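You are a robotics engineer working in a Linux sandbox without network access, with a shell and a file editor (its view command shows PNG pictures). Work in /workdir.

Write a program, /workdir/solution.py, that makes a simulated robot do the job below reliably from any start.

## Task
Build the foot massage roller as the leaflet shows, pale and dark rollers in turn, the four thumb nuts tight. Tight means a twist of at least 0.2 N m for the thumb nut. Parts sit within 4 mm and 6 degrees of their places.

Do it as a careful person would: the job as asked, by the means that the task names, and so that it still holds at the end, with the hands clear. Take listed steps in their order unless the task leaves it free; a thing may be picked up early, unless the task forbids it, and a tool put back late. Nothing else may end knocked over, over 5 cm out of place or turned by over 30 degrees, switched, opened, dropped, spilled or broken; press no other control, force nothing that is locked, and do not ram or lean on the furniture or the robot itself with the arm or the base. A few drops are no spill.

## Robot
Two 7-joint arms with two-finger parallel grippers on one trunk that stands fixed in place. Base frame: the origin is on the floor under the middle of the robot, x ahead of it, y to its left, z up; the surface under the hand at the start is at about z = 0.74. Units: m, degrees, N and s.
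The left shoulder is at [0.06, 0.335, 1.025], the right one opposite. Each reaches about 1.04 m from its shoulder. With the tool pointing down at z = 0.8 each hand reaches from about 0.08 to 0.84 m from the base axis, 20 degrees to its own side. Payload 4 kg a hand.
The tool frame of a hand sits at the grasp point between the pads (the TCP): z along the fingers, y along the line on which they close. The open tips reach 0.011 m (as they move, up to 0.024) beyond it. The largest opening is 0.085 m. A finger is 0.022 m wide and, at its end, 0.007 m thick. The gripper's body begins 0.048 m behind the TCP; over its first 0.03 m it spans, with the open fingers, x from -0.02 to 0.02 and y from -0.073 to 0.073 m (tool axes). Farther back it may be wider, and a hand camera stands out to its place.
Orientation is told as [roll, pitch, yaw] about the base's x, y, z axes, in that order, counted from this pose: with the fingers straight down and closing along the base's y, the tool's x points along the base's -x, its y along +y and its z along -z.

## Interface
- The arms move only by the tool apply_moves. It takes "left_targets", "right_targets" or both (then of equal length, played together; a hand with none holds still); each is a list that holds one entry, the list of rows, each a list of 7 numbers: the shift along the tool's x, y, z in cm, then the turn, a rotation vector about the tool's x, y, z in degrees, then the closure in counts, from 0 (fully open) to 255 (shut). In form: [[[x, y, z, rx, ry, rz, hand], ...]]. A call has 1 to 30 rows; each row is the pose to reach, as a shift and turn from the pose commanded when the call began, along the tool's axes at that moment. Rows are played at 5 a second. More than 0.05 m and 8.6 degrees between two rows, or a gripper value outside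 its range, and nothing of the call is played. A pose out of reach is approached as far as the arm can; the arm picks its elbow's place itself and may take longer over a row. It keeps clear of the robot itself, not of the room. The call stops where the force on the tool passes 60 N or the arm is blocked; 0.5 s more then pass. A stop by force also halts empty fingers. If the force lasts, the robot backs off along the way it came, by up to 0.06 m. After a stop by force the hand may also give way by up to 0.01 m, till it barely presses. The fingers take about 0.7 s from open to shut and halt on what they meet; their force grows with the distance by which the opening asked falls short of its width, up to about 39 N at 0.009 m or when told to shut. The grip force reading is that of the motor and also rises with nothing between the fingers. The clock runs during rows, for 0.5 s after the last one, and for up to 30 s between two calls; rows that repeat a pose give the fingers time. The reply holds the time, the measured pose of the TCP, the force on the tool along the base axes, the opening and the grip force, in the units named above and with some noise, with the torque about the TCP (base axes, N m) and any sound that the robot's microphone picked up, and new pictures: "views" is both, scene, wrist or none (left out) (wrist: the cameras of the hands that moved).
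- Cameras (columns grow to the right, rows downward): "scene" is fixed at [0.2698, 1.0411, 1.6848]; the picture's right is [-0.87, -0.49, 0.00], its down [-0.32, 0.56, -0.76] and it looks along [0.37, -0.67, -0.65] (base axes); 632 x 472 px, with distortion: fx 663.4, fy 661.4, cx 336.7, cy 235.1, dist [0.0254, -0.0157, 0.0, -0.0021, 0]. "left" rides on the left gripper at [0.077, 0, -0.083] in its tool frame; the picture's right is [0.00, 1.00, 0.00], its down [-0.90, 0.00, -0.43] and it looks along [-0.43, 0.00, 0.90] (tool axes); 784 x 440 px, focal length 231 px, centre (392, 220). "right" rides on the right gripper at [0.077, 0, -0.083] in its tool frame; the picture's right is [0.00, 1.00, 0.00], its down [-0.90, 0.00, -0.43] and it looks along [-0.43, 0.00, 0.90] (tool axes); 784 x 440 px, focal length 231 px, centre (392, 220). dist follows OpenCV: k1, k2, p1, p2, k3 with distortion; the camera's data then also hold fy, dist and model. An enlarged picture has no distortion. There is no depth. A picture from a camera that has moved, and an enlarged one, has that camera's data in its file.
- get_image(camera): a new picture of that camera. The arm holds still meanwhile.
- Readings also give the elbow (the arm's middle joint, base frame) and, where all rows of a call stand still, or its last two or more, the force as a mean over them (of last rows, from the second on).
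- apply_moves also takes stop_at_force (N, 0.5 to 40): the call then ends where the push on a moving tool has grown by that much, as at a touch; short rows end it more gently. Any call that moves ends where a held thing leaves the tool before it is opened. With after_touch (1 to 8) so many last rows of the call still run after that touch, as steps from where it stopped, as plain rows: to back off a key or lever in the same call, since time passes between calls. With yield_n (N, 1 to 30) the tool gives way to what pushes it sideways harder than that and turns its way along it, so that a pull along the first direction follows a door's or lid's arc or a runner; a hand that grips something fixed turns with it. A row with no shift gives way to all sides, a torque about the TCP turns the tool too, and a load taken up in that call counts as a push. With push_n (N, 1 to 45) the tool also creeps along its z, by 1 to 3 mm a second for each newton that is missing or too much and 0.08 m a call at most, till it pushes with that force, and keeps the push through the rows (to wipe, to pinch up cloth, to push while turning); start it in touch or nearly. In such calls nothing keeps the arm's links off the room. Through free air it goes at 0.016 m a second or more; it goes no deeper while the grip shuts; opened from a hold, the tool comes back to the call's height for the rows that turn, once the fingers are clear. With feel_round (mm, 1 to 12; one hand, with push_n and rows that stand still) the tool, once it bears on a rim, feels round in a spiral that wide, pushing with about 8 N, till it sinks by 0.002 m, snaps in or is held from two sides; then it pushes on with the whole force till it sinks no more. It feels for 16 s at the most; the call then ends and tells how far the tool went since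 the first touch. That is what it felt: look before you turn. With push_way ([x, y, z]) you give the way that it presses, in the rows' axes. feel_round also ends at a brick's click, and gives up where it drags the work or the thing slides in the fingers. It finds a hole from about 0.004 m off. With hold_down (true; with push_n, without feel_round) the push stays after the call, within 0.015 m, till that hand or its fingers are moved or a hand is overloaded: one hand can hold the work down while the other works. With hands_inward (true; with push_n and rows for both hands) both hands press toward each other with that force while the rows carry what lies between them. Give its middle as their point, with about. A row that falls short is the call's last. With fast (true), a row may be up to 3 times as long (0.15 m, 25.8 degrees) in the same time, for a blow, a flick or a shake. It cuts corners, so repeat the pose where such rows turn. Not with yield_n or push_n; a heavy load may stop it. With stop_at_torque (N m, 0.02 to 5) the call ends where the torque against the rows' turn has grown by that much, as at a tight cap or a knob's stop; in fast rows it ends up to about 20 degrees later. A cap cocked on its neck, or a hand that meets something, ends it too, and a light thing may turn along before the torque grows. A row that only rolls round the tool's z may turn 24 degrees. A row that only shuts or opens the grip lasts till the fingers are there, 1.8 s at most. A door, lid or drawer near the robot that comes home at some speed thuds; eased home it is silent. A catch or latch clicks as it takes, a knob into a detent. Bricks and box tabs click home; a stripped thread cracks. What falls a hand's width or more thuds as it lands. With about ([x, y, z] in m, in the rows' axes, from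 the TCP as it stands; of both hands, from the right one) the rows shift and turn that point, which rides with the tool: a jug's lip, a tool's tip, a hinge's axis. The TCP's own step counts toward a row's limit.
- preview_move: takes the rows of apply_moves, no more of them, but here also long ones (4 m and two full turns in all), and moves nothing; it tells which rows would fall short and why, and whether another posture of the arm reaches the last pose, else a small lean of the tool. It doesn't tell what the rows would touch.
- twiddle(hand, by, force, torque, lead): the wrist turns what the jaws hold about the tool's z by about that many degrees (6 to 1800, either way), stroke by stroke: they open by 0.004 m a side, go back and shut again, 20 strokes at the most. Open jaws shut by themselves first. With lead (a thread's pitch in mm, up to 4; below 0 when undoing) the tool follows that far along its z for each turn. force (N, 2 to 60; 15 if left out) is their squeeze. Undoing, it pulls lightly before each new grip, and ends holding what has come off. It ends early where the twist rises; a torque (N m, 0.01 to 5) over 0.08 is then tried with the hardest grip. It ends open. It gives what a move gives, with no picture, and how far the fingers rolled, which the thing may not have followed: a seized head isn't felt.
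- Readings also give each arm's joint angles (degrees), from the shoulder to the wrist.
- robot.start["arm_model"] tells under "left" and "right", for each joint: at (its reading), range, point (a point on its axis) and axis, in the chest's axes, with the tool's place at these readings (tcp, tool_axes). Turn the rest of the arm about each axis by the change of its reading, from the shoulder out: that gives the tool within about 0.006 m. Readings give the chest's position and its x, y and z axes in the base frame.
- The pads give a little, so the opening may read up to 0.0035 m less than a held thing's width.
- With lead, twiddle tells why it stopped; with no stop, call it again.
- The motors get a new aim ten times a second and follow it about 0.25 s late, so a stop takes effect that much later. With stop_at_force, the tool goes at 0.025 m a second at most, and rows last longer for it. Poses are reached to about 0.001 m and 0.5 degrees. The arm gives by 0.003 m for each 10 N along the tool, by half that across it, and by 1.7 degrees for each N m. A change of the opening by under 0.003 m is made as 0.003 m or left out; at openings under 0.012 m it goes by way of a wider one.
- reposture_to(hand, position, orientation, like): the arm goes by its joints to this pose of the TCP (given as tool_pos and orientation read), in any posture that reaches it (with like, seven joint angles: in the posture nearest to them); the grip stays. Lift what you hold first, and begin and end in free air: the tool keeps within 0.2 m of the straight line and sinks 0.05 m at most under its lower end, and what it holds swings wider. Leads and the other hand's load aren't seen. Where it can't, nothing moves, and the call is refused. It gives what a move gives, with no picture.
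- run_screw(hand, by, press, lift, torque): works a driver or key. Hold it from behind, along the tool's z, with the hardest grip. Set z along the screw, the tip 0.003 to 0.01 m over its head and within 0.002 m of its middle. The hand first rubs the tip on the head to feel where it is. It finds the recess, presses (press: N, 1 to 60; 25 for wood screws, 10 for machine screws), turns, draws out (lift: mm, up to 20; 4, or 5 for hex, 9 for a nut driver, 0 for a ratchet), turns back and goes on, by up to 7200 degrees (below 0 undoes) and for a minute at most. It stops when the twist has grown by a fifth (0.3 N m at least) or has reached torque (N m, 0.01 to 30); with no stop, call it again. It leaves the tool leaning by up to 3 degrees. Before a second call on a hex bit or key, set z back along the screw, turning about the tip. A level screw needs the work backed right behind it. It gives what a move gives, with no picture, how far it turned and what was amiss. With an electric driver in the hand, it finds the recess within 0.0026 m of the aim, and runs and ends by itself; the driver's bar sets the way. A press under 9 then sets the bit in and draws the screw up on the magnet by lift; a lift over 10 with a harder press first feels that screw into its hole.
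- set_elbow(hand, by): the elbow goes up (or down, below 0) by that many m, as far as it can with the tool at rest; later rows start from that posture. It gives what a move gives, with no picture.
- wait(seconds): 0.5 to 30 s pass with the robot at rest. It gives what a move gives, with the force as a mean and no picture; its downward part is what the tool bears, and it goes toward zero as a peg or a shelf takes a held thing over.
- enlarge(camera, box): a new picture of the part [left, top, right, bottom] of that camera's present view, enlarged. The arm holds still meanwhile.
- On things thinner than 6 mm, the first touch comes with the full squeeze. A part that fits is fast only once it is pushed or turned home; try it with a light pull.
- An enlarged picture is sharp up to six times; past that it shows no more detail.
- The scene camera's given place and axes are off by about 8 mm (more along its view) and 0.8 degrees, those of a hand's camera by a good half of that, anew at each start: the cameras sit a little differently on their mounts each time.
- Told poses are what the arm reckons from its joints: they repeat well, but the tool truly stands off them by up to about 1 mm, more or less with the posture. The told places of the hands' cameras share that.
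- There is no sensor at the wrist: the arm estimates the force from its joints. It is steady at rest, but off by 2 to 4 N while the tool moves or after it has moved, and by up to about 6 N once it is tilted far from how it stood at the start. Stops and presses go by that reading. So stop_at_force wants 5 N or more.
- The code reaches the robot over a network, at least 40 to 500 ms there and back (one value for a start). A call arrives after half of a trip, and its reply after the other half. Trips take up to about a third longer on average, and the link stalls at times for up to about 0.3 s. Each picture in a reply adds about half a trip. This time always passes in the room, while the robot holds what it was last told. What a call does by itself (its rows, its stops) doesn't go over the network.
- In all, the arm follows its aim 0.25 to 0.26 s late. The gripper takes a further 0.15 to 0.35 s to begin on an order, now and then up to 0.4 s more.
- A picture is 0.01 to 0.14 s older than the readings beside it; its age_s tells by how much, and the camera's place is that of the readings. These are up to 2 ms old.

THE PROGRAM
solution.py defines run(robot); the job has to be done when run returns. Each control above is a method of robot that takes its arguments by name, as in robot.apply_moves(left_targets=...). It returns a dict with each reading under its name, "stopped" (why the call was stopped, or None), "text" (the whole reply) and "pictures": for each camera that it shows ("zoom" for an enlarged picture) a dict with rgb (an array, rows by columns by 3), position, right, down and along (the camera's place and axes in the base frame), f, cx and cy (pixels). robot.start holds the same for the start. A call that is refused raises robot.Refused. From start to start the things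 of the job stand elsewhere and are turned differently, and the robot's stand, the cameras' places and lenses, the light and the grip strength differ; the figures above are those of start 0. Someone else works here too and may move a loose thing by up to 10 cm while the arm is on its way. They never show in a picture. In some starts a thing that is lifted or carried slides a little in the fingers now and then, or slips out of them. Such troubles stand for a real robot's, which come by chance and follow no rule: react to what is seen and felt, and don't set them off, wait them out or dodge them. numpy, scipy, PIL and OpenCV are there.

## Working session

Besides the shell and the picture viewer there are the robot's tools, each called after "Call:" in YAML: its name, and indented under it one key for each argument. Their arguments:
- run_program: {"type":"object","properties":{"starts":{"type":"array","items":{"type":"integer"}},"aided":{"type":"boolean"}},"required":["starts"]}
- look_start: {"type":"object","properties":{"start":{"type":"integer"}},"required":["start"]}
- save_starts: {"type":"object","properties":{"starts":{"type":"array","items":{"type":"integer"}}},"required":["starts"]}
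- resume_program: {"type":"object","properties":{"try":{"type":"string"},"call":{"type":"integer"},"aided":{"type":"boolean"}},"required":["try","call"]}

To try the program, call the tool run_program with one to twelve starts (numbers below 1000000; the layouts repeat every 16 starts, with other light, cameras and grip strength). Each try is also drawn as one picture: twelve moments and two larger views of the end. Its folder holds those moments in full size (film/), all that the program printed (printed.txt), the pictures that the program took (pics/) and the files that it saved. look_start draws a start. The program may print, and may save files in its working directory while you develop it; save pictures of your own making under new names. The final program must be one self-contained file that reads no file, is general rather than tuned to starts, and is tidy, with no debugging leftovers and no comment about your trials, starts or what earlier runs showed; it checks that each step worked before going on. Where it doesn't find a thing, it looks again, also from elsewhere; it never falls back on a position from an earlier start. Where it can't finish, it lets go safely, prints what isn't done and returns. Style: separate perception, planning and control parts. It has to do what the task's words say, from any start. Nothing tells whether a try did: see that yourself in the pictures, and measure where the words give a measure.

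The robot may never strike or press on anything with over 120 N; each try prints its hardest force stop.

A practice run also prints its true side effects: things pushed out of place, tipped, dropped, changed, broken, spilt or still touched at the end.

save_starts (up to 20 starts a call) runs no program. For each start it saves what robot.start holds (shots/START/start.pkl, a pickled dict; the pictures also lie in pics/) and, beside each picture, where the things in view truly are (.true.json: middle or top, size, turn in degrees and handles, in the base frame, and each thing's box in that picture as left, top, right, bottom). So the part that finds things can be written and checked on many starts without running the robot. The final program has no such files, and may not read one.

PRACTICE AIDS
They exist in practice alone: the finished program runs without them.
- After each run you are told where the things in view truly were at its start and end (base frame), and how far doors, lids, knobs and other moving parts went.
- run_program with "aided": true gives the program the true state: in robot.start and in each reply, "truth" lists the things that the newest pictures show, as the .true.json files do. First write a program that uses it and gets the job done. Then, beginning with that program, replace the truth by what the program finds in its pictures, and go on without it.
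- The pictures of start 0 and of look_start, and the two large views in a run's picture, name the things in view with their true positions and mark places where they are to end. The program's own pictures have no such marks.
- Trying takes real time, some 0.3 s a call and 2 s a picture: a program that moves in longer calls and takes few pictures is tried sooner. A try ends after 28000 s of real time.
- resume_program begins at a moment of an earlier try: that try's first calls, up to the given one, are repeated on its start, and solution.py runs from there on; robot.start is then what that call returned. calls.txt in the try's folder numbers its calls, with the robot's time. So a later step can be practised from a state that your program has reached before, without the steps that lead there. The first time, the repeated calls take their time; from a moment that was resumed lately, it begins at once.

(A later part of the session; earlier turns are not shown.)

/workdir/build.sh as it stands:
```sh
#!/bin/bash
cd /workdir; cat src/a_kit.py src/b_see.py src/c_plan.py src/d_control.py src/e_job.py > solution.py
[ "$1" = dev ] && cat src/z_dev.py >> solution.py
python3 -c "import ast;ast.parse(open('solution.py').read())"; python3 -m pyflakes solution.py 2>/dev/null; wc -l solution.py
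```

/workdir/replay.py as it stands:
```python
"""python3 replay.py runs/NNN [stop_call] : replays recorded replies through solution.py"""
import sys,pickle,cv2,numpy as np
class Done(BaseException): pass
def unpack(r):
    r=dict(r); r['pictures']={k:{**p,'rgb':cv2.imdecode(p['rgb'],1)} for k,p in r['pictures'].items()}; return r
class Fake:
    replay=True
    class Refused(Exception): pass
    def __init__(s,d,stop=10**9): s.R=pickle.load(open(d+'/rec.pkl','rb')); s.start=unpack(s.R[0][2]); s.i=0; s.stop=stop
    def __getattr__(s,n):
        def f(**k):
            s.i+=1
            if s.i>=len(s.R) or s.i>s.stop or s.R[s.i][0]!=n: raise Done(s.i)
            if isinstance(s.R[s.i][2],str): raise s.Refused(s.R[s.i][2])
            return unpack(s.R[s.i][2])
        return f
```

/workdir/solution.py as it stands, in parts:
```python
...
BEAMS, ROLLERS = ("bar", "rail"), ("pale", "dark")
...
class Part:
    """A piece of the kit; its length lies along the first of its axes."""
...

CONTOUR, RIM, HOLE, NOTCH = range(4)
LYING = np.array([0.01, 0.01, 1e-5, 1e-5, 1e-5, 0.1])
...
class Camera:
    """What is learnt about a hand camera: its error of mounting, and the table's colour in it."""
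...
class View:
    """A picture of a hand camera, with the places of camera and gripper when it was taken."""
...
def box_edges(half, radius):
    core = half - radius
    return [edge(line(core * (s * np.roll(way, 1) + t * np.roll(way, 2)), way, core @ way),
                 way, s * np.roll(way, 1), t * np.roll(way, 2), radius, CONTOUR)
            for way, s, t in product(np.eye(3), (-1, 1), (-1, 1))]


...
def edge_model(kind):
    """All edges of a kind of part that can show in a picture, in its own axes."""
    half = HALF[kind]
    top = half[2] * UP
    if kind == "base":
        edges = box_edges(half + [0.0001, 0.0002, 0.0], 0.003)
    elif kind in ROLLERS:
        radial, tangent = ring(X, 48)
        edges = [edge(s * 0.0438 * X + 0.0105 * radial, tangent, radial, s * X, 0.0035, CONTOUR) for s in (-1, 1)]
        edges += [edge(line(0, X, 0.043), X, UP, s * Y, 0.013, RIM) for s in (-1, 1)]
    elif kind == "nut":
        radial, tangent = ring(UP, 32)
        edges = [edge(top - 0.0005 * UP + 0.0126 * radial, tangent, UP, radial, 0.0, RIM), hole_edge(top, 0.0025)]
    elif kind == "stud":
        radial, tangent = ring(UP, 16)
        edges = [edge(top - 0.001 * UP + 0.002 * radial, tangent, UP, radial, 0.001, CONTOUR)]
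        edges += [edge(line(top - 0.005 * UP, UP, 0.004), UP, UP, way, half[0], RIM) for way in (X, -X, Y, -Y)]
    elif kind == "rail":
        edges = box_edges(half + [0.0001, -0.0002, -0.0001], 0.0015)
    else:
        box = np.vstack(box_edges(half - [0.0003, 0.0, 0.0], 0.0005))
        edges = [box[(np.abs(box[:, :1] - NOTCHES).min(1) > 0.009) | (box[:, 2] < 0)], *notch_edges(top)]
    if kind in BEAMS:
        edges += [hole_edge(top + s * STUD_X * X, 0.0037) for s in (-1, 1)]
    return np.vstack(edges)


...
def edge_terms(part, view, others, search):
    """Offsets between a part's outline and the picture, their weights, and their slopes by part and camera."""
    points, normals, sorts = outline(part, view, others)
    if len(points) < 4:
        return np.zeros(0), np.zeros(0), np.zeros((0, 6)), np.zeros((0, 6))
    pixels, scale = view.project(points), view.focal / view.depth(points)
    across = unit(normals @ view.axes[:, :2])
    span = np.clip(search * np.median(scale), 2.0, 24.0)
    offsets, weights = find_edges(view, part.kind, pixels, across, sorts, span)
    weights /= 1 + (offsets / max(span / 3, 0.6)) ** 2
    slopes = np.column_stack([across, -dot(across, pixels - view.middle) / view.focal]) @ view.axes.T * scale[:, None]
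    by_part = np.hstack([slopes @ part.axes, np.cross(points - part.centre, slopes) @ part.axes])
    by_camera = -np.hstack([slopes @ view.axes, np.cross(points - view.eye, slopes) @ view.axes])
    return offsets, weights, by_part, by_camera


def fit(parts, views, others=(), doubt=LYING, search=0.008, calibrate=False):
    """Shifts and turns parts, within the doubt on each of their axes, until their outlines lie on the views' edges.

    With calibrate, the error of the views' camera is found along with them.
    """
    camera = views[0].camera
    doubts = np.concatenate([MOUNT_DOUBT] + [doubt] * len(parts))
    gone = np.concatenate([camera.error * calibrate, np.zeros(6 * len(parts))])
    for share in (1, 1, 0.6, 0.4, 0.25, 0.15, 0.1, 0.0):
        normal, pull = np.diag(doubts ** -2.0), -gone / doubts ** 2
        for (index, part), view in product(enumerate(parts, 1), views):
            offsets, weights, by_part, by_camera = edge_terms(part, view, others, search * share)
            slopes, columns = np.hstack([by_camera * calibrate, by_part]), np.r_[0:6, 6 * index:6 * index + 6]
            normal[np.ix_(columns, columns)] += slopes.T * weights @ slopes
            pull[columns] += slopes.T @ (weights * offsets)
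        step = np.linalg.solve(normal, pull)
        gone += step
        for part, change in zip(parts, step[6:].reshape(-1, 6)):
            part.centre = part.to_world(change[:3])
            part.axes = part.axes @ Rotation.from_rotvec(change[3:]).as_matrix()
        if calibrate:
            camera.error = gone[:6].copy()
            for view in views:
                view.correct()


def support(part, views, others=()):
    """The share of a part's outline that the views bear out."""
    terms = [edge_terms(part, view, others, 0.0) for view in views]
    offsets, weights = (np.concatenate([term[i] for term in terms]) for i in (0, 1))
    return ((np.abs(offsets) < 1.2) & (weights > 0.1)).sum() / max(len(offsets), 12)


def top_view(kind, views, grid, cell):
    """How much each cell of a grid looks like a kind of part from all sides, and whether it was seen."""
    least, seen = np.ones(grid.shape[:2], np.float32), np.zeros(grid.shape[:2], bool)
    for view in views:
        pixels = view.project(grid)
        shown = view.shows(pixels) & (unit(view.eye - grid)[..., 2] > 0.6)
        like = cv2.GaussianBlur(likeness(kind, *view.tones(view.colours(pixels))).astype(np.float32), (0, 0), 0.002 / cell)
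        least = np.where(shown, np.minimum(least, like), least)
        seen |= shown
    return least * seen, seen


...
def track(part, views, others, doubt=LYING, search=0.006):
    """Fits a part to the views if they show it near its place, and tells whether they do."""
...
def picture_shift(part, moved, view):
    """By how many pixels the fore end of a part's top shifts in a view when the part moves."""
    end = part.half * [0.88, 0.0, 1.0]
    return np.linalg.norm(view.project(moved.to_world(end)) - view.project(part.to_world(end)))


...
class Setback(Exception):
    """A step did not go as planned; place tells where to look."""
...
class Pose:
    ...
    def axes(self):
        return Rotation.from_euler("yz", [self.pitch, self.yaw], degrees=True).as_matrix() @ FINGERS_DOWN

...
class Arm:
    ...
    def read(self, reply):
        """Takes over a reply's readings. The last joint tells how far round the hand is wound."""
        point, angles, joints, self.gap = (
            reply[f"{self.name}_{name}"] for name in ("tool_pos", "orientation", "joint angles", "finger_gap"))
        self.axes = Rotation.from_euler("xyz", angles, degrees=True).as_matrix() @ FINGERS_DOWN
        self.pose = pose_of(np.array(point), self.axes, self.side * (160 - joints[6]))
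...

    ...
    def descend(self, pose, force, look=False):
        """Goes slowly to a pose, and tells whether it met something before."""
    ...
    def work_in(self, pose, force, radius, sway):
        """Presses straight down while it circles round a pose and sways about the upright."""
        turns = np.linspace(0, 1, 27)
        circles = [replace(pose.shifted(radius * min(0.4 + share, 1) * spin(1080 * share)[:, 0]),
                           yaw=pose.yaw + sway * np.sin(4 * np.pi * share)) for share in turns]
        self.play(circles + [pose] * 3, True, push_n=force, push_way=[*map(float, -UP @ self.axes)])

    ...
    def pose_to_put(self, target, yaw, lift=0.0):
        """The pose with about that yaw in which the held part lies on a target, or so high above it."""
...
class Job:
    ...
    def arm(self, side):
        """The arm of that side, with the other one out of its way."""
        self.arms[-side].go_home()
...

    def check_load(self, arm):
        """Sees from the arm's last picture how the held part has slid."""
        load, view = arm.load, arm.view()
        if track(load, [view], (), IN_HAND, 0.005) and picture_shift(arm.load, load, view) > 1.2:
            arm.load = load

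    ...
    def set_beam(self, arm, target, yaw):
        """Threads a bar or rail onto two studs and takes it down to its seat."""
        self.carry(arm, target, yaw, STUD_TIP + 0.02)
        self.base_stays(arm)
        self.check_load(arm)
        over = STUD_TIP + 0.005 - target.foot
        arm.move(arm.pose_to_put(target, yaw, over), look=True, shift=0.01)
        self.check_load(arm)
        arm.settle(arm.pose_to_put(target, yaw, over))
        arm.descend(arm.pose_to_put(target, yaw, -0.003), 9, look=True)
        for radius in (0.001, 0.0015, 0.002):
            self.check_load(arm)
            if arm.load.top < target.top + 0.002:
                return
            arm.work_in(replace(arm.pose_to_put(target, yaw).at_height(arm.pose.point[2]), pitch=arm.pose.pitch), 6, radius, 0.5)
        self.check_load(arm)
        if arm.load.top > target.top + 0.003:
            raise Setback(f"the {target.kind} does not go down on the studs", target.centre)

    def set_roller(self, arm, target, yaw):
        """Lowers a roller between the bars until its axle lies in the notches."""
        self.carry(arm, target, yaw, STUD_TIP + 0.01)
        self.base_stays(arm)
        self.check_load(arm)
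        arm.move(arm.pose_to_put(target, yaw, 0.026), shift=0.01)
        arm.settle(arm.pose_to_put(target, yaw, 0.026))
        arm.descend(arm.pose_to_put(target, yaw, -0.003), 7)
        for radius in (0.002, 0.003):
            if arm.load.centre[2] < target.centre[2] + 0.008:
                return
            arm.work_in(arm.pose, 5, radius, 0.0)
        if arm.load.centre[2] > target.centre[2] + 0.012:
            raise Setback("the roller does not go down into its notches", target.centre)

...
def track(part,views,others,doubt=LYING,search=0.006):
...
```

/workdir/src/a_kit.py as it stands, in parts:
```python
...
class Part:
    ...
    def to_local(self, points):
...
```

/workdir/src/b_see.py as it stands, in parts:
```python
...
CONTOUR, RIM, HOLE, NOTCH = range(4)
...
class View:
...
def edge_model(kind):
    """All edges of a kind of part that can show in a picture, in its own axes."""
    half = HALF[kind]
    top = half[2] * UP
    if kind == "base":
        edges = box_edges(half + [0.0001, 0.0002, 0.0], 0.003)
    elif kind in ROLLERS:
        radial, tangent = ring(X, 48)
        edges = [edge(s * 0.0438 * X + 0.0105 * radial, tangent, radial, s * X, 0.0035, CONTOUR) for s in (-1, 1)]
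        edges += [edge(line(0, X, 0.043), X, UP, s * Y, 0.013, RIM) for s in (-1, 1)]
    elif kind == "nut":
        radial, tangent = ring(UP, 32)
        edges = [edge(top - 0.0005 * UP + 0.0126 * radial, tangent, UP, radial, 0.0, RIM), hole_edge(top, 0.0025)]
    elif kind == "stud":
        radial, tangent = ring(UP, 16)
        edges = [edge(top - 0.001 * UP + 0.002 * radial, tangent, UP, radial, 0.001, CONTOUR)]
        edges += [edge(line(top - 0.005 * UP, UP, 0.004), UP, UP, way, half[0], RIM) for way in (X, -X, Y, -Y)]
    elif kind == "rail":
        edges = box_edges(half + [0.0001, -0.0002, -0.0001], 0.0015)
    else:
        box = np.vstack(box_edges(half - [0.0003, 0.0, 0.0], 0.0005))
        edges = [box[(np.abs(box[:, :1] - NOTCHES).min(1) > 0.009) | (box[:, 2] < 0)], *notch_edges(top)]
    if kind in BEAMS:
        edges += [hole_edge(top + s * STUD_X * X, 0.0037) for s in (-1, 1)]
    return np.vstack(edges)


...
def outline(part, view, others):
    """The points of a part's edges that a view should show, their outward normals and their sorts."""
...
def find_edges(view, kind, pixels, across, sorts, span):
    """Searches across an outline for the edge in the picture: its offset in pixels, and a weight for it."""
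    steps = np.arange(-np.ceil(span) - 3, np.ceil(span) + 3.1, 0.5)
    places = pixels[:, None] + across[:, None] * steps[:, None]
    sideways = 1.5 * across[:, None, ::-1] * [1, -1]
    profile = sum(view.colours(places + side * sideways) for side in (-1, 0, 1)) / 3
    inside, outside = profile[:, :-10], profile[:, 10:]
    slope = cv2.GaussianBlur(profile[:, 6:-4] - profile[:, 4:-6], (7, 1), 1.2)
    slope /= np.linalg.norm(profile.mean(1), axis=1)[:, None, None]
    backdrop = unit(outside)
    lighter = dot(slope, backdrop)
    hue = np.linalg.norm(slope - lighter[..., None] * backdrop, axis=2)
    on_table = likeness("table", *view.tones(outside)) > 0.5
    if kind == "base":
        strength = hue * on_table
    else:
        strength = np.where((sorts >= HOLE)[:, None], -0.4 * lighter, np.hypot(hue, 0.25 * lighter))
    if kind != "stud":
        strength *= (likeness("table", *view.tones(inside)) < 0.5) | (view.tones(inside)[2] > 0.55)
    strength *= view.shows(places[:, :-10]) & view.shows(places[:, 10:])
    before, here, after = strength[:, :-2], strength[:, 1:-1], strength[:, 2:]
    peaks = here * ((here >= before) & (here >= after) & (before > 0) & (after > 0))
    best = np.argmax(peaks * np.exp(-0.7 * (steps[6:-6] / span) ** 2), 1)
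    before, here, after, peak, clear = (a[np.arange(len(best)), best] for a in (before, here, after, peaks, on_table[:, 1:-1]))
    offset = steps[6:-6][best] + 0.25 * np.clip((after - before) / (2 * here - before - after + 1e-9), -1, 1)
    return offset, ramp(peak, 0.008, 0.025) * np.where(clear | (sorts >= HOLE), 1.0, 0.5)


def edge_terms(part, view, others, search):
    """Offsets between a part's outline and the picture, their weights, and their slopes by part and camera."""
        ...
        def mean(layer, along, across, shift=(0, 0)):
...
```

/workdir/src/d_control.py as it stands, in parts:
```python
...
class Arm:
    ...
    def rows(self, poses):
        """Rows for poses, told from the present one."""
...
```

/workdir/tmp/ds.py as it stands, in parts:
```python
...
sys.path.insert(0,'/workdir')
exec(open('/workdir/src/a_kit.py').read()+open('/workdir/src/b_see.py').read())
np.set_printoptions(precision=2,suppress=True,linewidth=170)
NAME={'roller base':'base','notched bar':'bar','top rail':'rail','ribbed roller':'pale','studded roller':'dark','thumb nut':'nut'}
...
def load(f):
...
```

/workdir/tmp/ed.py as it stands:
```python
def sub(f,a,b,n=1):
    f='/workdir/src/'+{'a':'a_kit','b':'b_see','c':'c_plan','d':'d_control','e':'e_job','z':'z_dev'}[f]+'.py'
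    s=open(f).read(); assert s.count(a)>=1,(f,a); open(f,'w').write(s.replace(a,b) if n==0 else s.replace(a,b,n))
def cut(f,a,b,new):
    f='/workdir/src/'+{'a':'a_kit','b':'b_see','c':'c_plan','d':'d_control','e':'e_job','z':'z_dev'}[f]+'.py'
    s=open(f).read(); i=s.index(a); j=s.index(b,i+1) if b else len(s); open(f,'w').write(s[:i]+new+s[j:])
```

View /workdir/tmp/a.png

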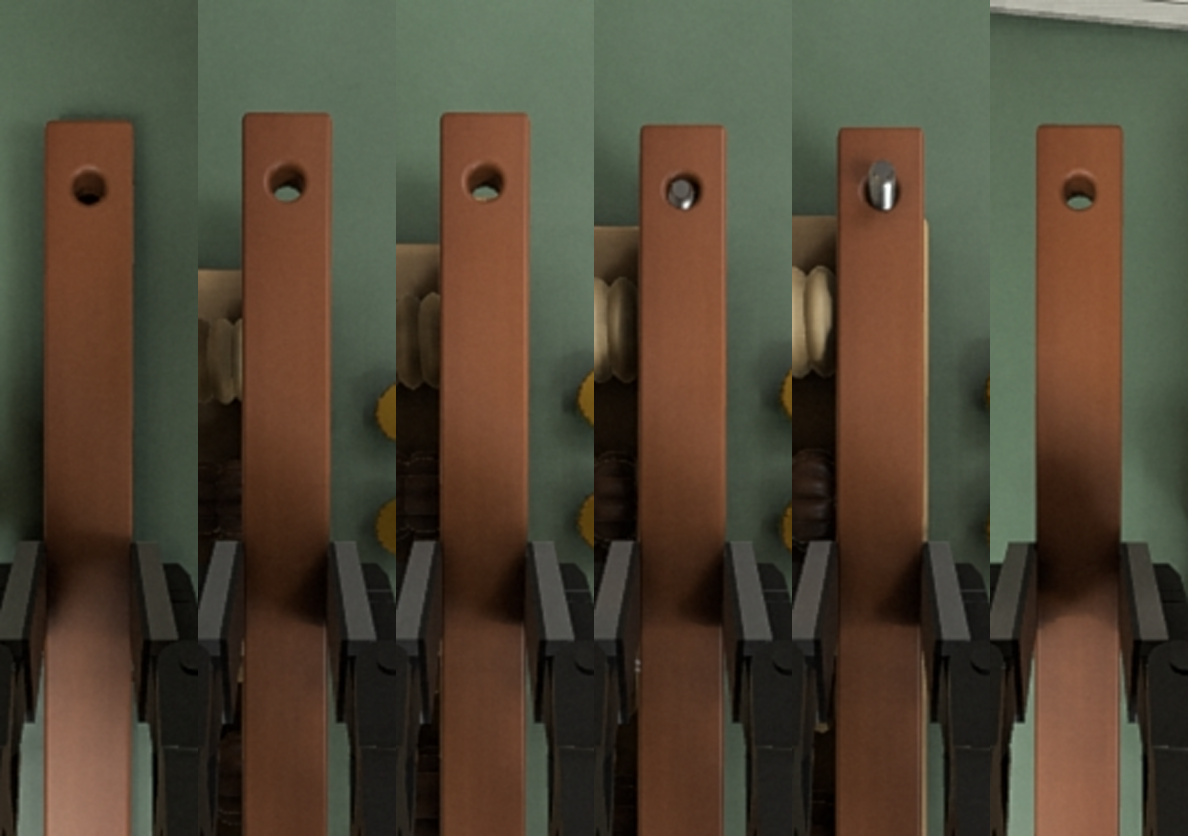

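```bash
cd /workdir && cat > tmp/keepall.py <<'E'
"""keepall.py run... : replays with the run's own code and stores every track() (pictures by call number)"""
import sys; sys.path.insert(0,'/workdir')
from replay import *
for run in sys.argv[1:]:
    G={'__name__':'sol'}; exec(open('/workdir/'+run+'/solution.py').read(),G); keep=[]; t0=G['_track']; pics={}
    def tr(part,views,others,doubt,search):
        was=G['replace'](part); ok=t0(part,views,others,doubt,search); f=sys._getframe(2); who=f.f_code.co_name
        if who=='confirm': who=f.f_back.f_code.co_name
        if who!='discover':
            vs=[]
            for v in views:
                if not hasattr(v,'key'): v.key=len(pics); pics[v.key]=dict(png=cv2.imencode('.png',(v.rgb*100).astype(np.uint16))[1] if 0 else None,n=v.n,side=v.side,told_eye=v.told_eye,told_axes=v.told_axes,gripper=v.gripper,focal=v.focal,middle=v.middle,camera=dict(vars(v.camera)))
                vs.append(v.key)
            keep.append(dict(n=G['NOW']['n'],who=who,ok=ok,was=dict(vars(was)),now=dict(vars(part)),views=vs,others=[dict(vars(o)) for o in others if o is not part],doubt=doubt,search=search,truth=G['NOW']['truth']))
        return ok
    G['_track']=tr; v0=G['Arm'].view
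    def view(self):
        v=v0(self); v.n=G['NOW']['n']; v.side=self.name; return v
    G['Arm'].view=view
    G['run'](Fake('/workdir/'+run))
    pickle.dump((keep,pics),open('/workdir/'+run+'/tracks.pkl','wb'))
E
cat >> tmp/ds.py <<'E'
def tracks(run,want=lambda k:True):
    keep,pics=pickle.load(open(run+'/tracks.pkl','rb')); R=[r for r in pickle.load(open(run+'/rec.pkl','rb')) if not isinstance(r[2],str)]
    from types import SimpleNamespace as NS
    for k in keep:
        k=NS(**k); k.was=Part(**k.was); k.now=Part(**k.now); k.others=[Part(**o) for o in k.others]; k.kind=k.was.kind; k.run=run[-12:]
        if not want(k): continue
        V=[]
        for i in k.views:
            p=pics[i]; c=Camera(); c.__dict__.update(p['camera']); pic=dict(R[p['n']][2]['pictures'][p['side']]); pic['rgb']=cv2.imdecode(pic['rgb'],1); V.append(View(c,pic,p['told_eye'],p['gripper']))
        k.views=V; T=[t for t in k.truth if NAME.get(t['name'])==k.kind]; k.true=min(T,key=lambda t:np.linalg.norm(t['centre']-k.was.centre)) if T else None
        yield k
E
(python3 tmp/keepall.py runs/012_start128 runs/012_start130 > /dev/null & python3 tmp/keepall.py runs/012_start133 runs/012_start139 >/dev/null; wait); ls -la runs/012*/tracks.pkl
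cat > tmp/t12.py <<'E'
from ds import *
IN_HAND = np.array([0.002, 0.0005, 0.005, 1e-5, 0.05, 0.005])
for a in sys.argv[1:]: exec(a)
for run in sorted(glob.glob('/workdir/runs/012*')):
  for k in tracks(run,lambda k:k.who=='check_load' and k.kind!='nut'):
    if k.kind in BEAMS and k.was.foot<.812: continue
    q=replace(k.was); fit([q],k.views,(),IN_HAND,.005)
    print(k.kind,k.run,k.n,'was',(k.was.centre-k.true['centre'])*1000,'fit',(q.centre-k.true['centre'])*1000,f"tilt {np.degrees(k.was.axes[2,0]):.1f} {np.degrees(q.axes[2,0]):.1f} true {k.true['tilt']} sup {support(q,k.views):.2f} px {picture_shift(k.was,q,k.views[0]):.1f}")
E
cd tmp; python3 t12.py | sort
```

```text
-rw-r--r-- 1 agent agent 587540 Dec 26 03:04 runs/012_start128/tracks.pkl
-rw-r--r-- 1 agent agent 609451 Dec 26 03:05 runs/012_start130/tracks.pkl
-rw-r--r-- 1 agent agent 556908 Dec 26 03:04 runs/012_start133/tracks.pkl
-rw-r--r-- 1 agent agent 191555 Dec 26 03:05 runs/012_start139/tracks.pkl
bar 012_start128 111 was [ 0.75 -0.39  0.19] fit [ 0.73 -1.   -0.58] tilt -0.1 -0.1 true 1 sup 0.89 px 0.8
bar 012_start128 112 was [ 0.54 -0.25 -0.01] fit [ 0.48 -0.91 -0.87] tilt 0.1 0.2 true 0 sup 0.93 px 0.6
bar 012_start128 88 was [-0.15  0.5   0.2 ] fit [-0.29 -0.32 -0.8 ] tilt -0.0 0.1 true 0 sup 0.77 px 0.7
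bar 012_start128 89 was [-0.35  0.1  -0.  ] fit [-0.46 -0.65 -0.9 ] tilt -0.0 0.1 true 0 sup 0.78 px 0.6
bar 012_start130 119 was [-0.18  0.99  0.5 ] fit [-0.15  0.49  0.1 ] tilt 0.2 0.0 true 0 sup 0.86 px 0.3
bar 012_start130 120 was [0.1  0.61 0.2 ] fit [ 0.07  0.21 -0.19] tilt -0.2 -0.4 true 0 sup 0.88 px 0.6
bar 012_start130 98 was [-0.01  0.61 -0.4 ] fit [-0.14  0.07 -0.41] tilt 0.2 -0.3 true 0 sup 0.79 px 0.8
bar 012_start130 99 was [ 0.15  0.57 -0.3 ] fit [ 0.11 -0.   -0.35] tilt -0.3 -0.8 true 0 sup 0.81 px 0.6
bar 012_start133 118 was [0.49 0.53 0.1 ] fit [ 0.51  0.16 -0.16] tilt 0.0 -0.2 true 0 sup 0.89 px 0.4
bar 012_start133 119 was [-0.31  0.66  0.9 ] fit [-0.34  0.23  0.6 ] tilt -0.1 -0.2 true 0 sup 0.92 px 0.4
bar 012_start133 95 was [-0.08  0.37  0.4 ] fit [-0.21  0.06 -0.16] tilt -0.1 -0.2 true 0 sup 0.79 px 1.0
bar 012_start133 96 was [0.08 0.94 0.3 ] fit [-0.07  0.48 -0.28] tilt -0.0 -0.1 true 0 sup 0.81 px 0.6
bar 012_start139 109 was [-49.56  -0.61   0.3 ] fit [-50.07  -0.15  -0.06] tilt 0.2 0.1 true 0 sup 1.00 px 4.0
bar 012_start139 97 was [-0.06 49.83 -0.  ] fit [-0.47 49.39  0.04] tilt -0.2 -0.2 true 0 sup 0.58 px 1.5
bar 012_start139 98 was [-1.5  49.59  0.74] fit [-1.52 49.71  0.78] tilt -0.2 -0.3 true 0 sup 0.63 px 0.7
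dark 012_start128 192 was [ 0.2   0.79 -0.58] fit [0.07 0.35 0.74] tilt 0.2 0.2 true 0 sup 0.71 px 0.9
dark 012_start128 211 was [ 0.71  0.93 -0.59] fit [0.66 0.6  0.57] tilt 0.1 -0.3 true 0 sup 0.74 px 0.6
dark 012_start130 193 was [-0.02  0.07 -0.72] fit [ 0.13 -0.06 -0.01] tilt -0.2 -0.4 true 0 sup 0.73 px 0.7
dark 012_start130 211 was [ 0.07  0.3  -0.08] fit [0.27 0.12 0.89] tilt 0.2 -0.3 true 0 sup 0.67 px 1.0
dark 012_start133 203 was [ 0.31  0.04 -0.31] fit [ 0.58  0.11 -0.21] tilt -0.1 -0.9 true 1 sup 0.72 px 1.0
dark 012_start133 223 was [ 0.11  0.03 -0.79] fit [ 0.39  0.04 -0.55] tilt 0.1 -0.9 true 0 sup 0.68 px 1.1
pale 012_start128 132 was [ 0.56  0.37 -0.39] fit [0.06 0.12 1.1 ] tilt 0.1 -1.0 true 1 sup 0.67 px 0.5
pale 012_start128 152 was [0.28 1.66 1.12] fit [-0.06  1.07  0.66] tilt 0.2 -0.3 true 1 sup 0.66 px 1.2
pale 012_start128 173 was [0.68 0.85 0.  ] fit [0.38 0.36 1.32] tilt -0.0 -1.5 true 0 sup 0.52 px 0.9
pale 012_start130 135 was [ 0.64 -0.96 -0.01] fit [ 0.52 -0.44  0.77] tilt 0.0 -0.7 true 0 sup 0.57 px 0.8
pale 012_start130 155 was [ 0.77  0.68 -0.08] fit [0.43 0.22 0.54] tilt 0.2 -1.0 true 0 sup 0.55 px 0.9
pale 012_start130 173 was [ 0.74  1.23 -0.18] fit [0.6  0.64 0.84] tilt 0.2 -0.3 true 1 sup 0.48 px 1.0
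pale 012_start133 143 was [-0.16 -0.91  0.22] fit [-0.55 -0.22  0.85] tilt 0.2 -0.7 true 0 sup 0.62 px 1.4
pale 012_start133 163 was [ 0.1  -0.28 -0.66] fit [-0.34  0.39  0.28] tilt 0.4 0.2 true 0 sup 0.54 px 1.6
pale 012_start133 184 was [ 0.68  0.85 -0.9 ] fit [ 0.35 -0.07  0.14] tilt -0.1 -0.5 true 1 sup 0.60 px 1.9
rail 012_start128 232 was [0.64 0.03 0.37] fit [ 0.5  -0.34  2.37] tilt -0.2 -0.7 true 0 sup 0.84 px 1.7
rail 012_start128 233 was [-0.2  -0.18  1.91] fit [-0.09 -0.04  2.49] tilt -0.0 -0.3 true 1 sup 0.90 px 0.3
rail 012_start128 256 was [-0.11  0.78  3.25] fit [-0.2   0.23  5.18] tilt 0.1 0.3 true 3 sup 0.83 px 3.7
rail 012_start128 257 was [ 0.82 -0.6   5.38] fit [ 0.8  -0.95  5.32] tilt -0.2 -0.3 true 2 sup 0.86 px 0.4
rail 012_start128 268 was [-3.22 -1.73  8.47] fit [ 0.11 -1.24  3.25] tilt 0.2 0.6 true 2 sup 0.86 px 1.6
rail 012_start130 230 was [-0.26  1.57  0.02] fit [-0.39  1.72  1.86] tilt 0.2 -0.5 true 1 sup 0.85 px 0.3
rail 012_start130 231 was [-0.17  1.67 -0.28] fit [-0.2   1.69  1.45] tilt 0.2 -0.5 true 1 sup 0.88 px 0.4
rail 012_start130 253 was [0.08 1.94 0.6 ] fit [0.12 1.54 4.22] tilt 0.0 -1.4 true 0 sup 0.90 px 1.5
rail 012_start130 254 was [0.06 0.62 3.63] fit [0.01 0.53 4.94] tilt -0.1 -0.9 true 1 sup 0.91 px 0.4
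rail 012_start130 263 was [-1.41 -0.09  4.75] fit [-0.41  0.27  1.52] tilt -0.0 0.9 true 2 sup 0.90 px 0.8
rail 012_start133 243 was [-0.26  0.85  0.7 ] fit [-0.25  2.02  1.79] tilt 0.0 0.3 true 0 sup 0.77 px 0.7
rail 012_start133 244 was [0.04 0.65 0.9 ] fit [0.02 0.91 2.91] tilt 0.0 -0.5 true 0 sup 0.81 px 0.7
rail 012_start133 255 was [-2.03  0.57  3.01] fit [-0.15  0.55  1.27] tilt 0.6 1.2 true 2 sup 0.85 px 3.2
```

```bash
cd /workdir/tmp && cat > t13.py <<'E'
from ds import *
IN_HAND = np.array([0.002, 0.0005, 0.005, 1e-5, 0.05, 0.005])
K=[k for run in sorted(glob.glob('/workdir/runs/012*')) for k in tracks(run,lambda k:k.kind=='rail' and (k.who=='pick' or k.who=='check_load' and k.was.foot>.812))]
src=open('/workdir/src/b_see.py').read()
for name,reps in {'now':[],'wide':[('[0.0001, -0.0002, -0.0001]','[0.0001, -0.00005, -0.0]')],'wide+table':[('[0.0001, -0.0002, -0.0001]','[0.0001, -0.00005, -0.0]'),('1.0, 0.5)','1.0, 0.1)')]}.items():
    s=src
    for a,b in reps: assert a in s; s=s.replace(a,b)
    exec(s); print(name); rows=[]
    for k in K:
        q=replace(k.now if k.who=='pick' else k.was); fit([q],k.views,(),IN_HAND,.005); e=(q.centre-k.true['centre'])*1000
        if k.who=='pick': rows.append([*k.now.to_local(q.centre)*1000,np.degrees(q.axes[2,0])])
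        elif name!='now': print('  ',k.run,k.n,e,f"tilt {np.degrees(q.axes[2,0]):.1f} true {k.true['tilt']}")
    print(' pick mean',np.mean(rows,0),'sd',np.std(rows,0))
E
python3 t13.py
```

```text
now
 pick mean [-0.89 -0.    1.24  0.19] sd [0.2  0.03 0.84 0.4 ]
wide
   012_start128 232 [ 0.5  -1.26  0.74] tilt -0.7 true 0
   012_start128 233 [-0.1  -0.99  0.79] tilt -0.2 true 1
   012_start128 256 [-0.18 -0.76  3.36] tilt 0.5 true 3
   012_start128 257 [ 0.82 -1.86  3.64] tilt -0.2 true 2
   012_start128 268 [ 1.09 -1.22  1.55] tilt 0.7 true 2
   012_start130 230 [-0.41  0.75  0.29] tilt -0.4 true 1
   012_start130 231 [-0.23  0.76 -0.14] tilt -0.4 true 1
   012_start130 253 [0.09 0.58 2.39] tilt -1.3 true 0
   012_start130 254 [ 0.04 -0.36  3.34] tilt -0.7 true 1
   012_start130 263 [ 0.65  0.28 -0.31] tilt 1.1 true 2
   012_start133 243 [-0.25  1.15  0.28] tilt 0.4 true 0
   012_start133 244 [ 0.02 -0.02  1.28] tilt -0.4 true 0
   012_start133 255 [ 0.91  0.6  -0.44] tilt 1.3 true 2
 pick mean [-0.09  0.01 -0.65  0.33] sd [0.18 0.02 0.79 0.31]
wide+table
   012_start128 232 [ 0.53 -1.29  0.34] tilt -0.5 true 0
   012_start128 233 [-0.14 -0.95  1.13] tilt -0.3 true 1
   012_start128 256 [-0.14 -0.67  3.86] tilt 0.3 true 3
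   012_start128 257 [ 0.87 -1.68  4.23] tilt -0.3 true 2
   012_start128 268 [ 1.09 -1.22  1.55] tilt 0.7 true 2
   012_start130 230 [-0.41  0.67  0.42] tilt -0.5 true 1
   012_start130 231 [-0.25  0.71  0.19] tilt -0.5 true 1
   012_start130 253 [0.06 0.59 2.  ] tilt -1.1 true 0
   012_start130 254 [ 0.01 -0.31  3.19] tilt -0.6 true 1
   012_start130 263 [ 0.65  0.28 -0.31] tilt 1.1 true 2
   012_start133 243 [-0.29  0.97  0.71] tilt 0.2 true 0
   012_start133 244 [0.01 0.1  1.19] tilt -0.2 true 0
   012_start133 255 [ 0.91  0.6  -0.44] tilt 1.3 true 2
 pick mean [-0.08  0.01 -0.66  0.33] sd [0.18 0.02 0.8  0.31]
```

```bash
cd /workdir/tmp && python3 - <<'E'
from ed import *
sub('b','[0.0001, -0.0002, -0.0001]','[0.0001, -0.0001, 0.0]')
E
cat > t14.py <<'E'
from ds import *
from collections import defaultdict
G=defaultdict(list)
for run in sorted(glob.glob('/workdir/runs/012*')):
  for k in tracks(run,lambda k:k.kind not in('nut',) and k.who!='check_load'):
    q=k.now; good=[];grp=[]
    for v in k.views:
        P,N,S=outline(q,v,k.others)
        if len(P)<4: continue
        o,w,_,_=edge_terms(q,v,k.others,0); n=N@q.axes
        good+=list((abs(o)<1.2)&(w>.1)); grp+=list(np.where(S==NOTCH,2,np.where(S==HOLE,3,abs(n[:,0])>abs(n[:,1]))))
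    good=np.array(good);grp=np.array(grp); bad=np.linalg.norm((q.centre-k.true['centre'])[:2])>.005 if k.true else False
    G[k.kind,k.who,bad].append([good[grp==g].mean() if (grp==g).sum()>=4 else np.nan for g in (0,1,3)]+[(grp==1).sum(),(grp==3).sum()])
import warnings; warnings.simplefilter('ignore')
for k,v in sorted(G.items()): v=np.array(v); print(k,len(v),'min',np.nanmin(v,0),'med',np.nanmedian(v,0))
E
python3 t14.py; grep -E '^#9[0-6]' ../runs/012_start139/log.txt | cut -c1-150
```

```text
('bar', 'pick', np.False_) 25 min [ 1.   1.   0.6  0.  15. ] med [ 1.  1.  1.  5. 16.]
('bar', 'pick', np.True_) 3 min [ 0.97  1.    0.    0.   16.  ] med [ 1.  1.  0.  0. 16.]
('bar', 'sits', np.False_) 36 min [ 0.47  0.8   0.77 10.   32.  ] med [ 0.71  0.93  0.81 23.5  64.  ]
('base', 'base_stays', np.False_) 9 min [ 0.95  0.95   nan 26.    0.  ] med [ 0.96  1.     nan 34.    0.  ]
('base', 'draw_base', np.False_) 20 min [ 0.97  0.93   nan 72.    0.  ] med [ 0.98  0.96   nan 72.    0.  ]
('base', 'inspect', np.False_) 50 min [ 0.77  0.93   nan 38.    0.  ] med [ 1.   1.   nan 49.5  0. ]
('dark', 'pick', np.False_) 24 min [ 0.44  0.75   nan 34.    0.  ] med [ 0.59  0.99   nan 36.    0.  ]
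('dark', 'sits', np.False_) 6 min [ 0.63  0.68   nan 53.    0.  ] med [ 0.66  0.74   nan 53.5   0.  ]
('pale', 'pick', np.False_) 36 min [ 0.26  0.64   nan 34.    0.  ] med [ 0.48  0.74   nan 36.    0.  ]
('pale', 'sits', np.False_) 9 min [ 0.46  0.81   nan 49.    0.  ] med [ 0.61  0.87   nan 53.    0.  ]
('rail', 'pick', np.False_) 20 min [ 0.83  1.    0.83  4.   16.  ] med [ 1.  1.  1.  4. 16.]
('rail', 'sits', np.False_) 2 min [ 0.99  1.    0.16  8.   32.  ] med [ 0.99  1.    0.2   8.   32.  ]
#90 t209   pick bar ok [740.9 266.  755. ] tilt 0.0 sup 1.00 moved [ 0.9 -0.3  0. ] px 1.1 err[-0.1  0.   0. ] dyaw -0.0 truetilt 0
#91 t210   pick bar ok [745.5 264.1 755. ] tilt 0.0 sup 0.79 moved [ 4.4 -2.1 -0. ] px 7.7 err[-50.5  -1.9   0. ] dyaw 0.1 truetilt 0
#92 t213     apply_m {'stop_at_force': 12} z 0.7714 F [-0.1, -0.6, 0.7] gap 0.0361 
#92 t213   pick bar ok [746.  263.8 755. ] tilt 0.0 sup 0.78 moved [ 0.5 -0.3  0. ] px 1.3 err[-50.   -2.2   0. ] dyaw 0.2 truetilt 0
#94 t215    settle [ 0.  -0.2  0.2] -0.10
#95 t216   pick bar ok [746.3 263.  755. ] tilt 0.0 sup 0.72 moved [ 0.3 -0.8  0. ] px 1.4 err[-49.7  -3.    0. ] dyaw 0.3 truetilt 0
```

```bash
cd /workdir/tmp && python3 - <<'E'
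from ed import *
sub('b','CONTOUR, RIM, HOLE, NOTCH = range(4)','SIDE, END, RIM, HOLE, NOTCH = range(5)')
sub('b','t * np.roll(way, 2), radius, CONTOUR)','t * np.roll(way, 2), radius, SIDE if way[0] else END)')
sub('b','radial, s * X, 0.0035, CONTOUR)','radial, s * X, 0.0035, END)')
sub('b','UP, radial, 0.001, CONTOUR)','UP, radial, 0.001, SIDE)')
sub('b','return np.zeros(0), np.zeros(0), np.zeros((0, 6)), np.zeros((0, 6))','return sorts[:0], np.zeros(0), np.zeros(0), np.zeros((0, 6)), np.zeros((0, 6))')
sub('b','return offsets, weights, by_part, by_camera','return sorts, offsets, weights, by_part, by_camera')
sub('b','offsets, weights, by_part, by_camera = edge_terms','_, offsets, weights, by_part, by_camera = edge_terms')
sub('b','"""Offsets between a part\'s outline and the picture, their weights, and their slopes by part and camera."""','"""Along a part\'s outline: sorts of edge, offsets to the picture, weights, and slopes by part and by camera."""')
cut('b','def support(','def top_view','''def support(part, views, others=()):
    """The share of a part's outline that the views bear out; the edges that fix it lengthwise count on their own."""
    terms = [edge_terms(part, view, others, 0.0) for view in views]
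    sorts, offsets, weights = (np.concatenate([term[i] for term in terms]) for i in range(3))
    met = (np.abs(offsets) < 1.2) & (weights > 0.1)
    lengthwise = met[sorts == (HOLE if part.kind == "bar" else END)]
    return min(met.sum() / max(len(met), 12), lengthwise.mean() + 0.2 if len(lengthwise) >= 4 else 1.0)


''')
sub('e','IN_HAND = np.array([0.002,','IN_HAND = np.array([0.001,')
sub('e','load, view) > 1.2','load, view) > 1.5')
cut('e','''        arm.descend(arm.pose_to_put(target, yaw, -0.003), 9, look=True)
        for radius in (0.001,''','    def set_roller','''        arm.descend(arm.pose_to_put(target, yaw, -0.003), 9)
        for radius in (0.001, 0.0015, 0.002, 0.003):
            height = arm.load.centre[2] - target.centre[2]
            if height < 0.002 or (height < 0.006 and radius > 0.0015):
                break
            arm.work_in(arm.pose_to_put(target, yaw, height), 6, radius, 0.5)
        if arm.load.centre[2] > target.centre[2] + 0.012:
            raise Setback(f"the {target.kind} does not go down on the studs", target.centre)

''')
sub('d','[pose] * 3, True, push_n','[pose] * 3, push_n')
E
sed -i 's/o,w,_,_=edge_terms/_,o,w,_,_=edge_terms/' ds.py t9.py t10.py t14.py; cat t4.py | head -30; cd .. ; ./build.sh dev && echo "ATTEMPTS=1" >> solution.py
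```

```text
exec(open('/workdir/tmp/ds.py').read())
cal=pickle.load(open('tmp/cal.pkl','rb'))
for f in FILES:
    V,T=load(f); views=V['left'][:4]+V['right'][:4]; print(f[14:27],end=' ')
    for s in V:
        cam=V[s][0].camera; cam.error=cal[f,s][0].copy(); cam.margin=.002
        for v in V[s]: v.correct()
    known=[]
    for k,n in KIT.items():
        C=candidates(k,views,np.array([.72,.05]),np.array([.22,.55]),CRADLE_LIFT if k in ROLLERS else 0)
        print(k,end=' ')
        for p in C:
            if any(p.overlaps(o) for o in known): continue
            vs=sorted(views,key=lambda v:np.linalg.norm(v.eye-p.centre))[:3]
            ok=track(p,vs,known,search=.008)
            q=min((q for q in T if q.kind==k),key=lambda q:np.linalg.norm(q.centre-p.centre)); d=np.linalg.norm(q.centre-p.centre)*1000
            print(f'{"" if ok else "X"}{d:.0f}/{support(p,vs,known):.2f}',end=' ')
            if ok: known.append(p)
    print(len(known))
1441 solution.py
```

```bash
cd /workdir && python3 tmp/t4.py
```

```text
009_start101/ base 1/0.97 X604/0.00 X555/0.05 X340/0.00 X246/0.03 bar 1/0.96 1/0.97 rail 2/0.93 2/0.84 pale 2/0.90 1/0.84 1/0.81 dark 1/0.79 0/0.82 nut 1/0.96 1/1.00 0/0.95 0/1.00 14
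009_start102/ base 0/0.99 X352/0.00 X585/0.00 X238/0.08 bar 1/0.90 0/0.89 X352/0.03 X477/0.16 X170/0.03 rail 1/0.93 0/0.82 pale 2/0.82 1/0.75 2/0.79 dark 1/0.80 2/0.82 nut 1/0.99 1/1.00 1/0.99 0/0.97 14
009_start103/ base 0/0.98 X553/0.00 X329/0.00 X245/0.02 bar 0/0.99 1/0.99 rail 1/0.94 0/0.96 pale 0/0.87 1/0.83 1/0.85 dark 2/0.71 1/0.78 nut 0/1.00 1/1.00 1/0.85 1/1.00 14
009_start107/ base 1/1.00 X611/0.00 X324/0.00 X560/0.01 X238/0.06 bar 0/0.98 0/0.96 X301/0.04 rail 0/0.89 0/0.98 pale 1/0.78 1/0.84 1/0.85 dark 1/0.76 1/0.80 nut 1/0.98 1/0.80 2/0.97 1/0.99 14
009_start109/ base 1/0.99 X329/0.00 X560/0.02 X573/0.00 X235/0.05 bar 1/0.99 1/0.96 X719/0.07 rail 1/0.95 1/0.98 pale 1/0.92 1/0.95 1/0.86 dark 0/0.88 0/0.88 nut 1/1.00 1/1.00 1/1.00 1/0.95 14
009_start110/ base 2/0.98 X332/0.00 X238/0.07 bar 2/0.96 1/0.91 X741/0.05 X222/0.00 X341/0.02 rail 2/0.86 2/0.97 pale 2/0.78 1/0.80 0/0.86 dark 1/0.76 1/0.79 nut 1/1.00 1/1.00 1/0.94 1/0.97 14
009_start111/ base 2/0.98 X342/0.05 X260/0.09 bar 2/0.98 2/0.98 X308/0.04 X500/0.00 rail 2/0.94 3/0.93 pale 1/0.74 1/0.88 1/0.78 dark 1/0.88 1/0.82 nut 2/1.00 1/0.98 1/0.99 0/0.71 14
009_start96/d base 0/0.99 X554/0.00 X328/0.00 X281/0.22 bar 1/0.97 1/0.97 X762/0.05 X468/0.04 rail 2/0.98 2/0.87 pale 1/0.85 1/0.94 1/0.94 dark 2/0.81 1/0.85 nut 1/0.95 0/1.00 0/0.91 0/0.97 14
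009_start97/d base 0/0.99 X541/0.00 X595/0.00 X327/0.01 X243/0.02 bar 0/1.00 0/0.98 rail 1/0.96 1/0.94 pale 0/0.87 0/0.82 1/0.79 dark 1/0.91 1/0.85 nut 0/1.00 1/1.00 0/1.00 1/0.94 14
009_start98/d base 0/0.98 X545/0.00 X317/0.00 X246/0.06 X619/0.00 bar 1/0.99 1/0.98 X753/0.05 rail 0/0.98 1/0.98 pale 0/0.89 1/0.87 1/0.86 dark 2/0.86 1/0.92 nut 1/1.00 1/0.87 1/1.00 1/0.96 14
```

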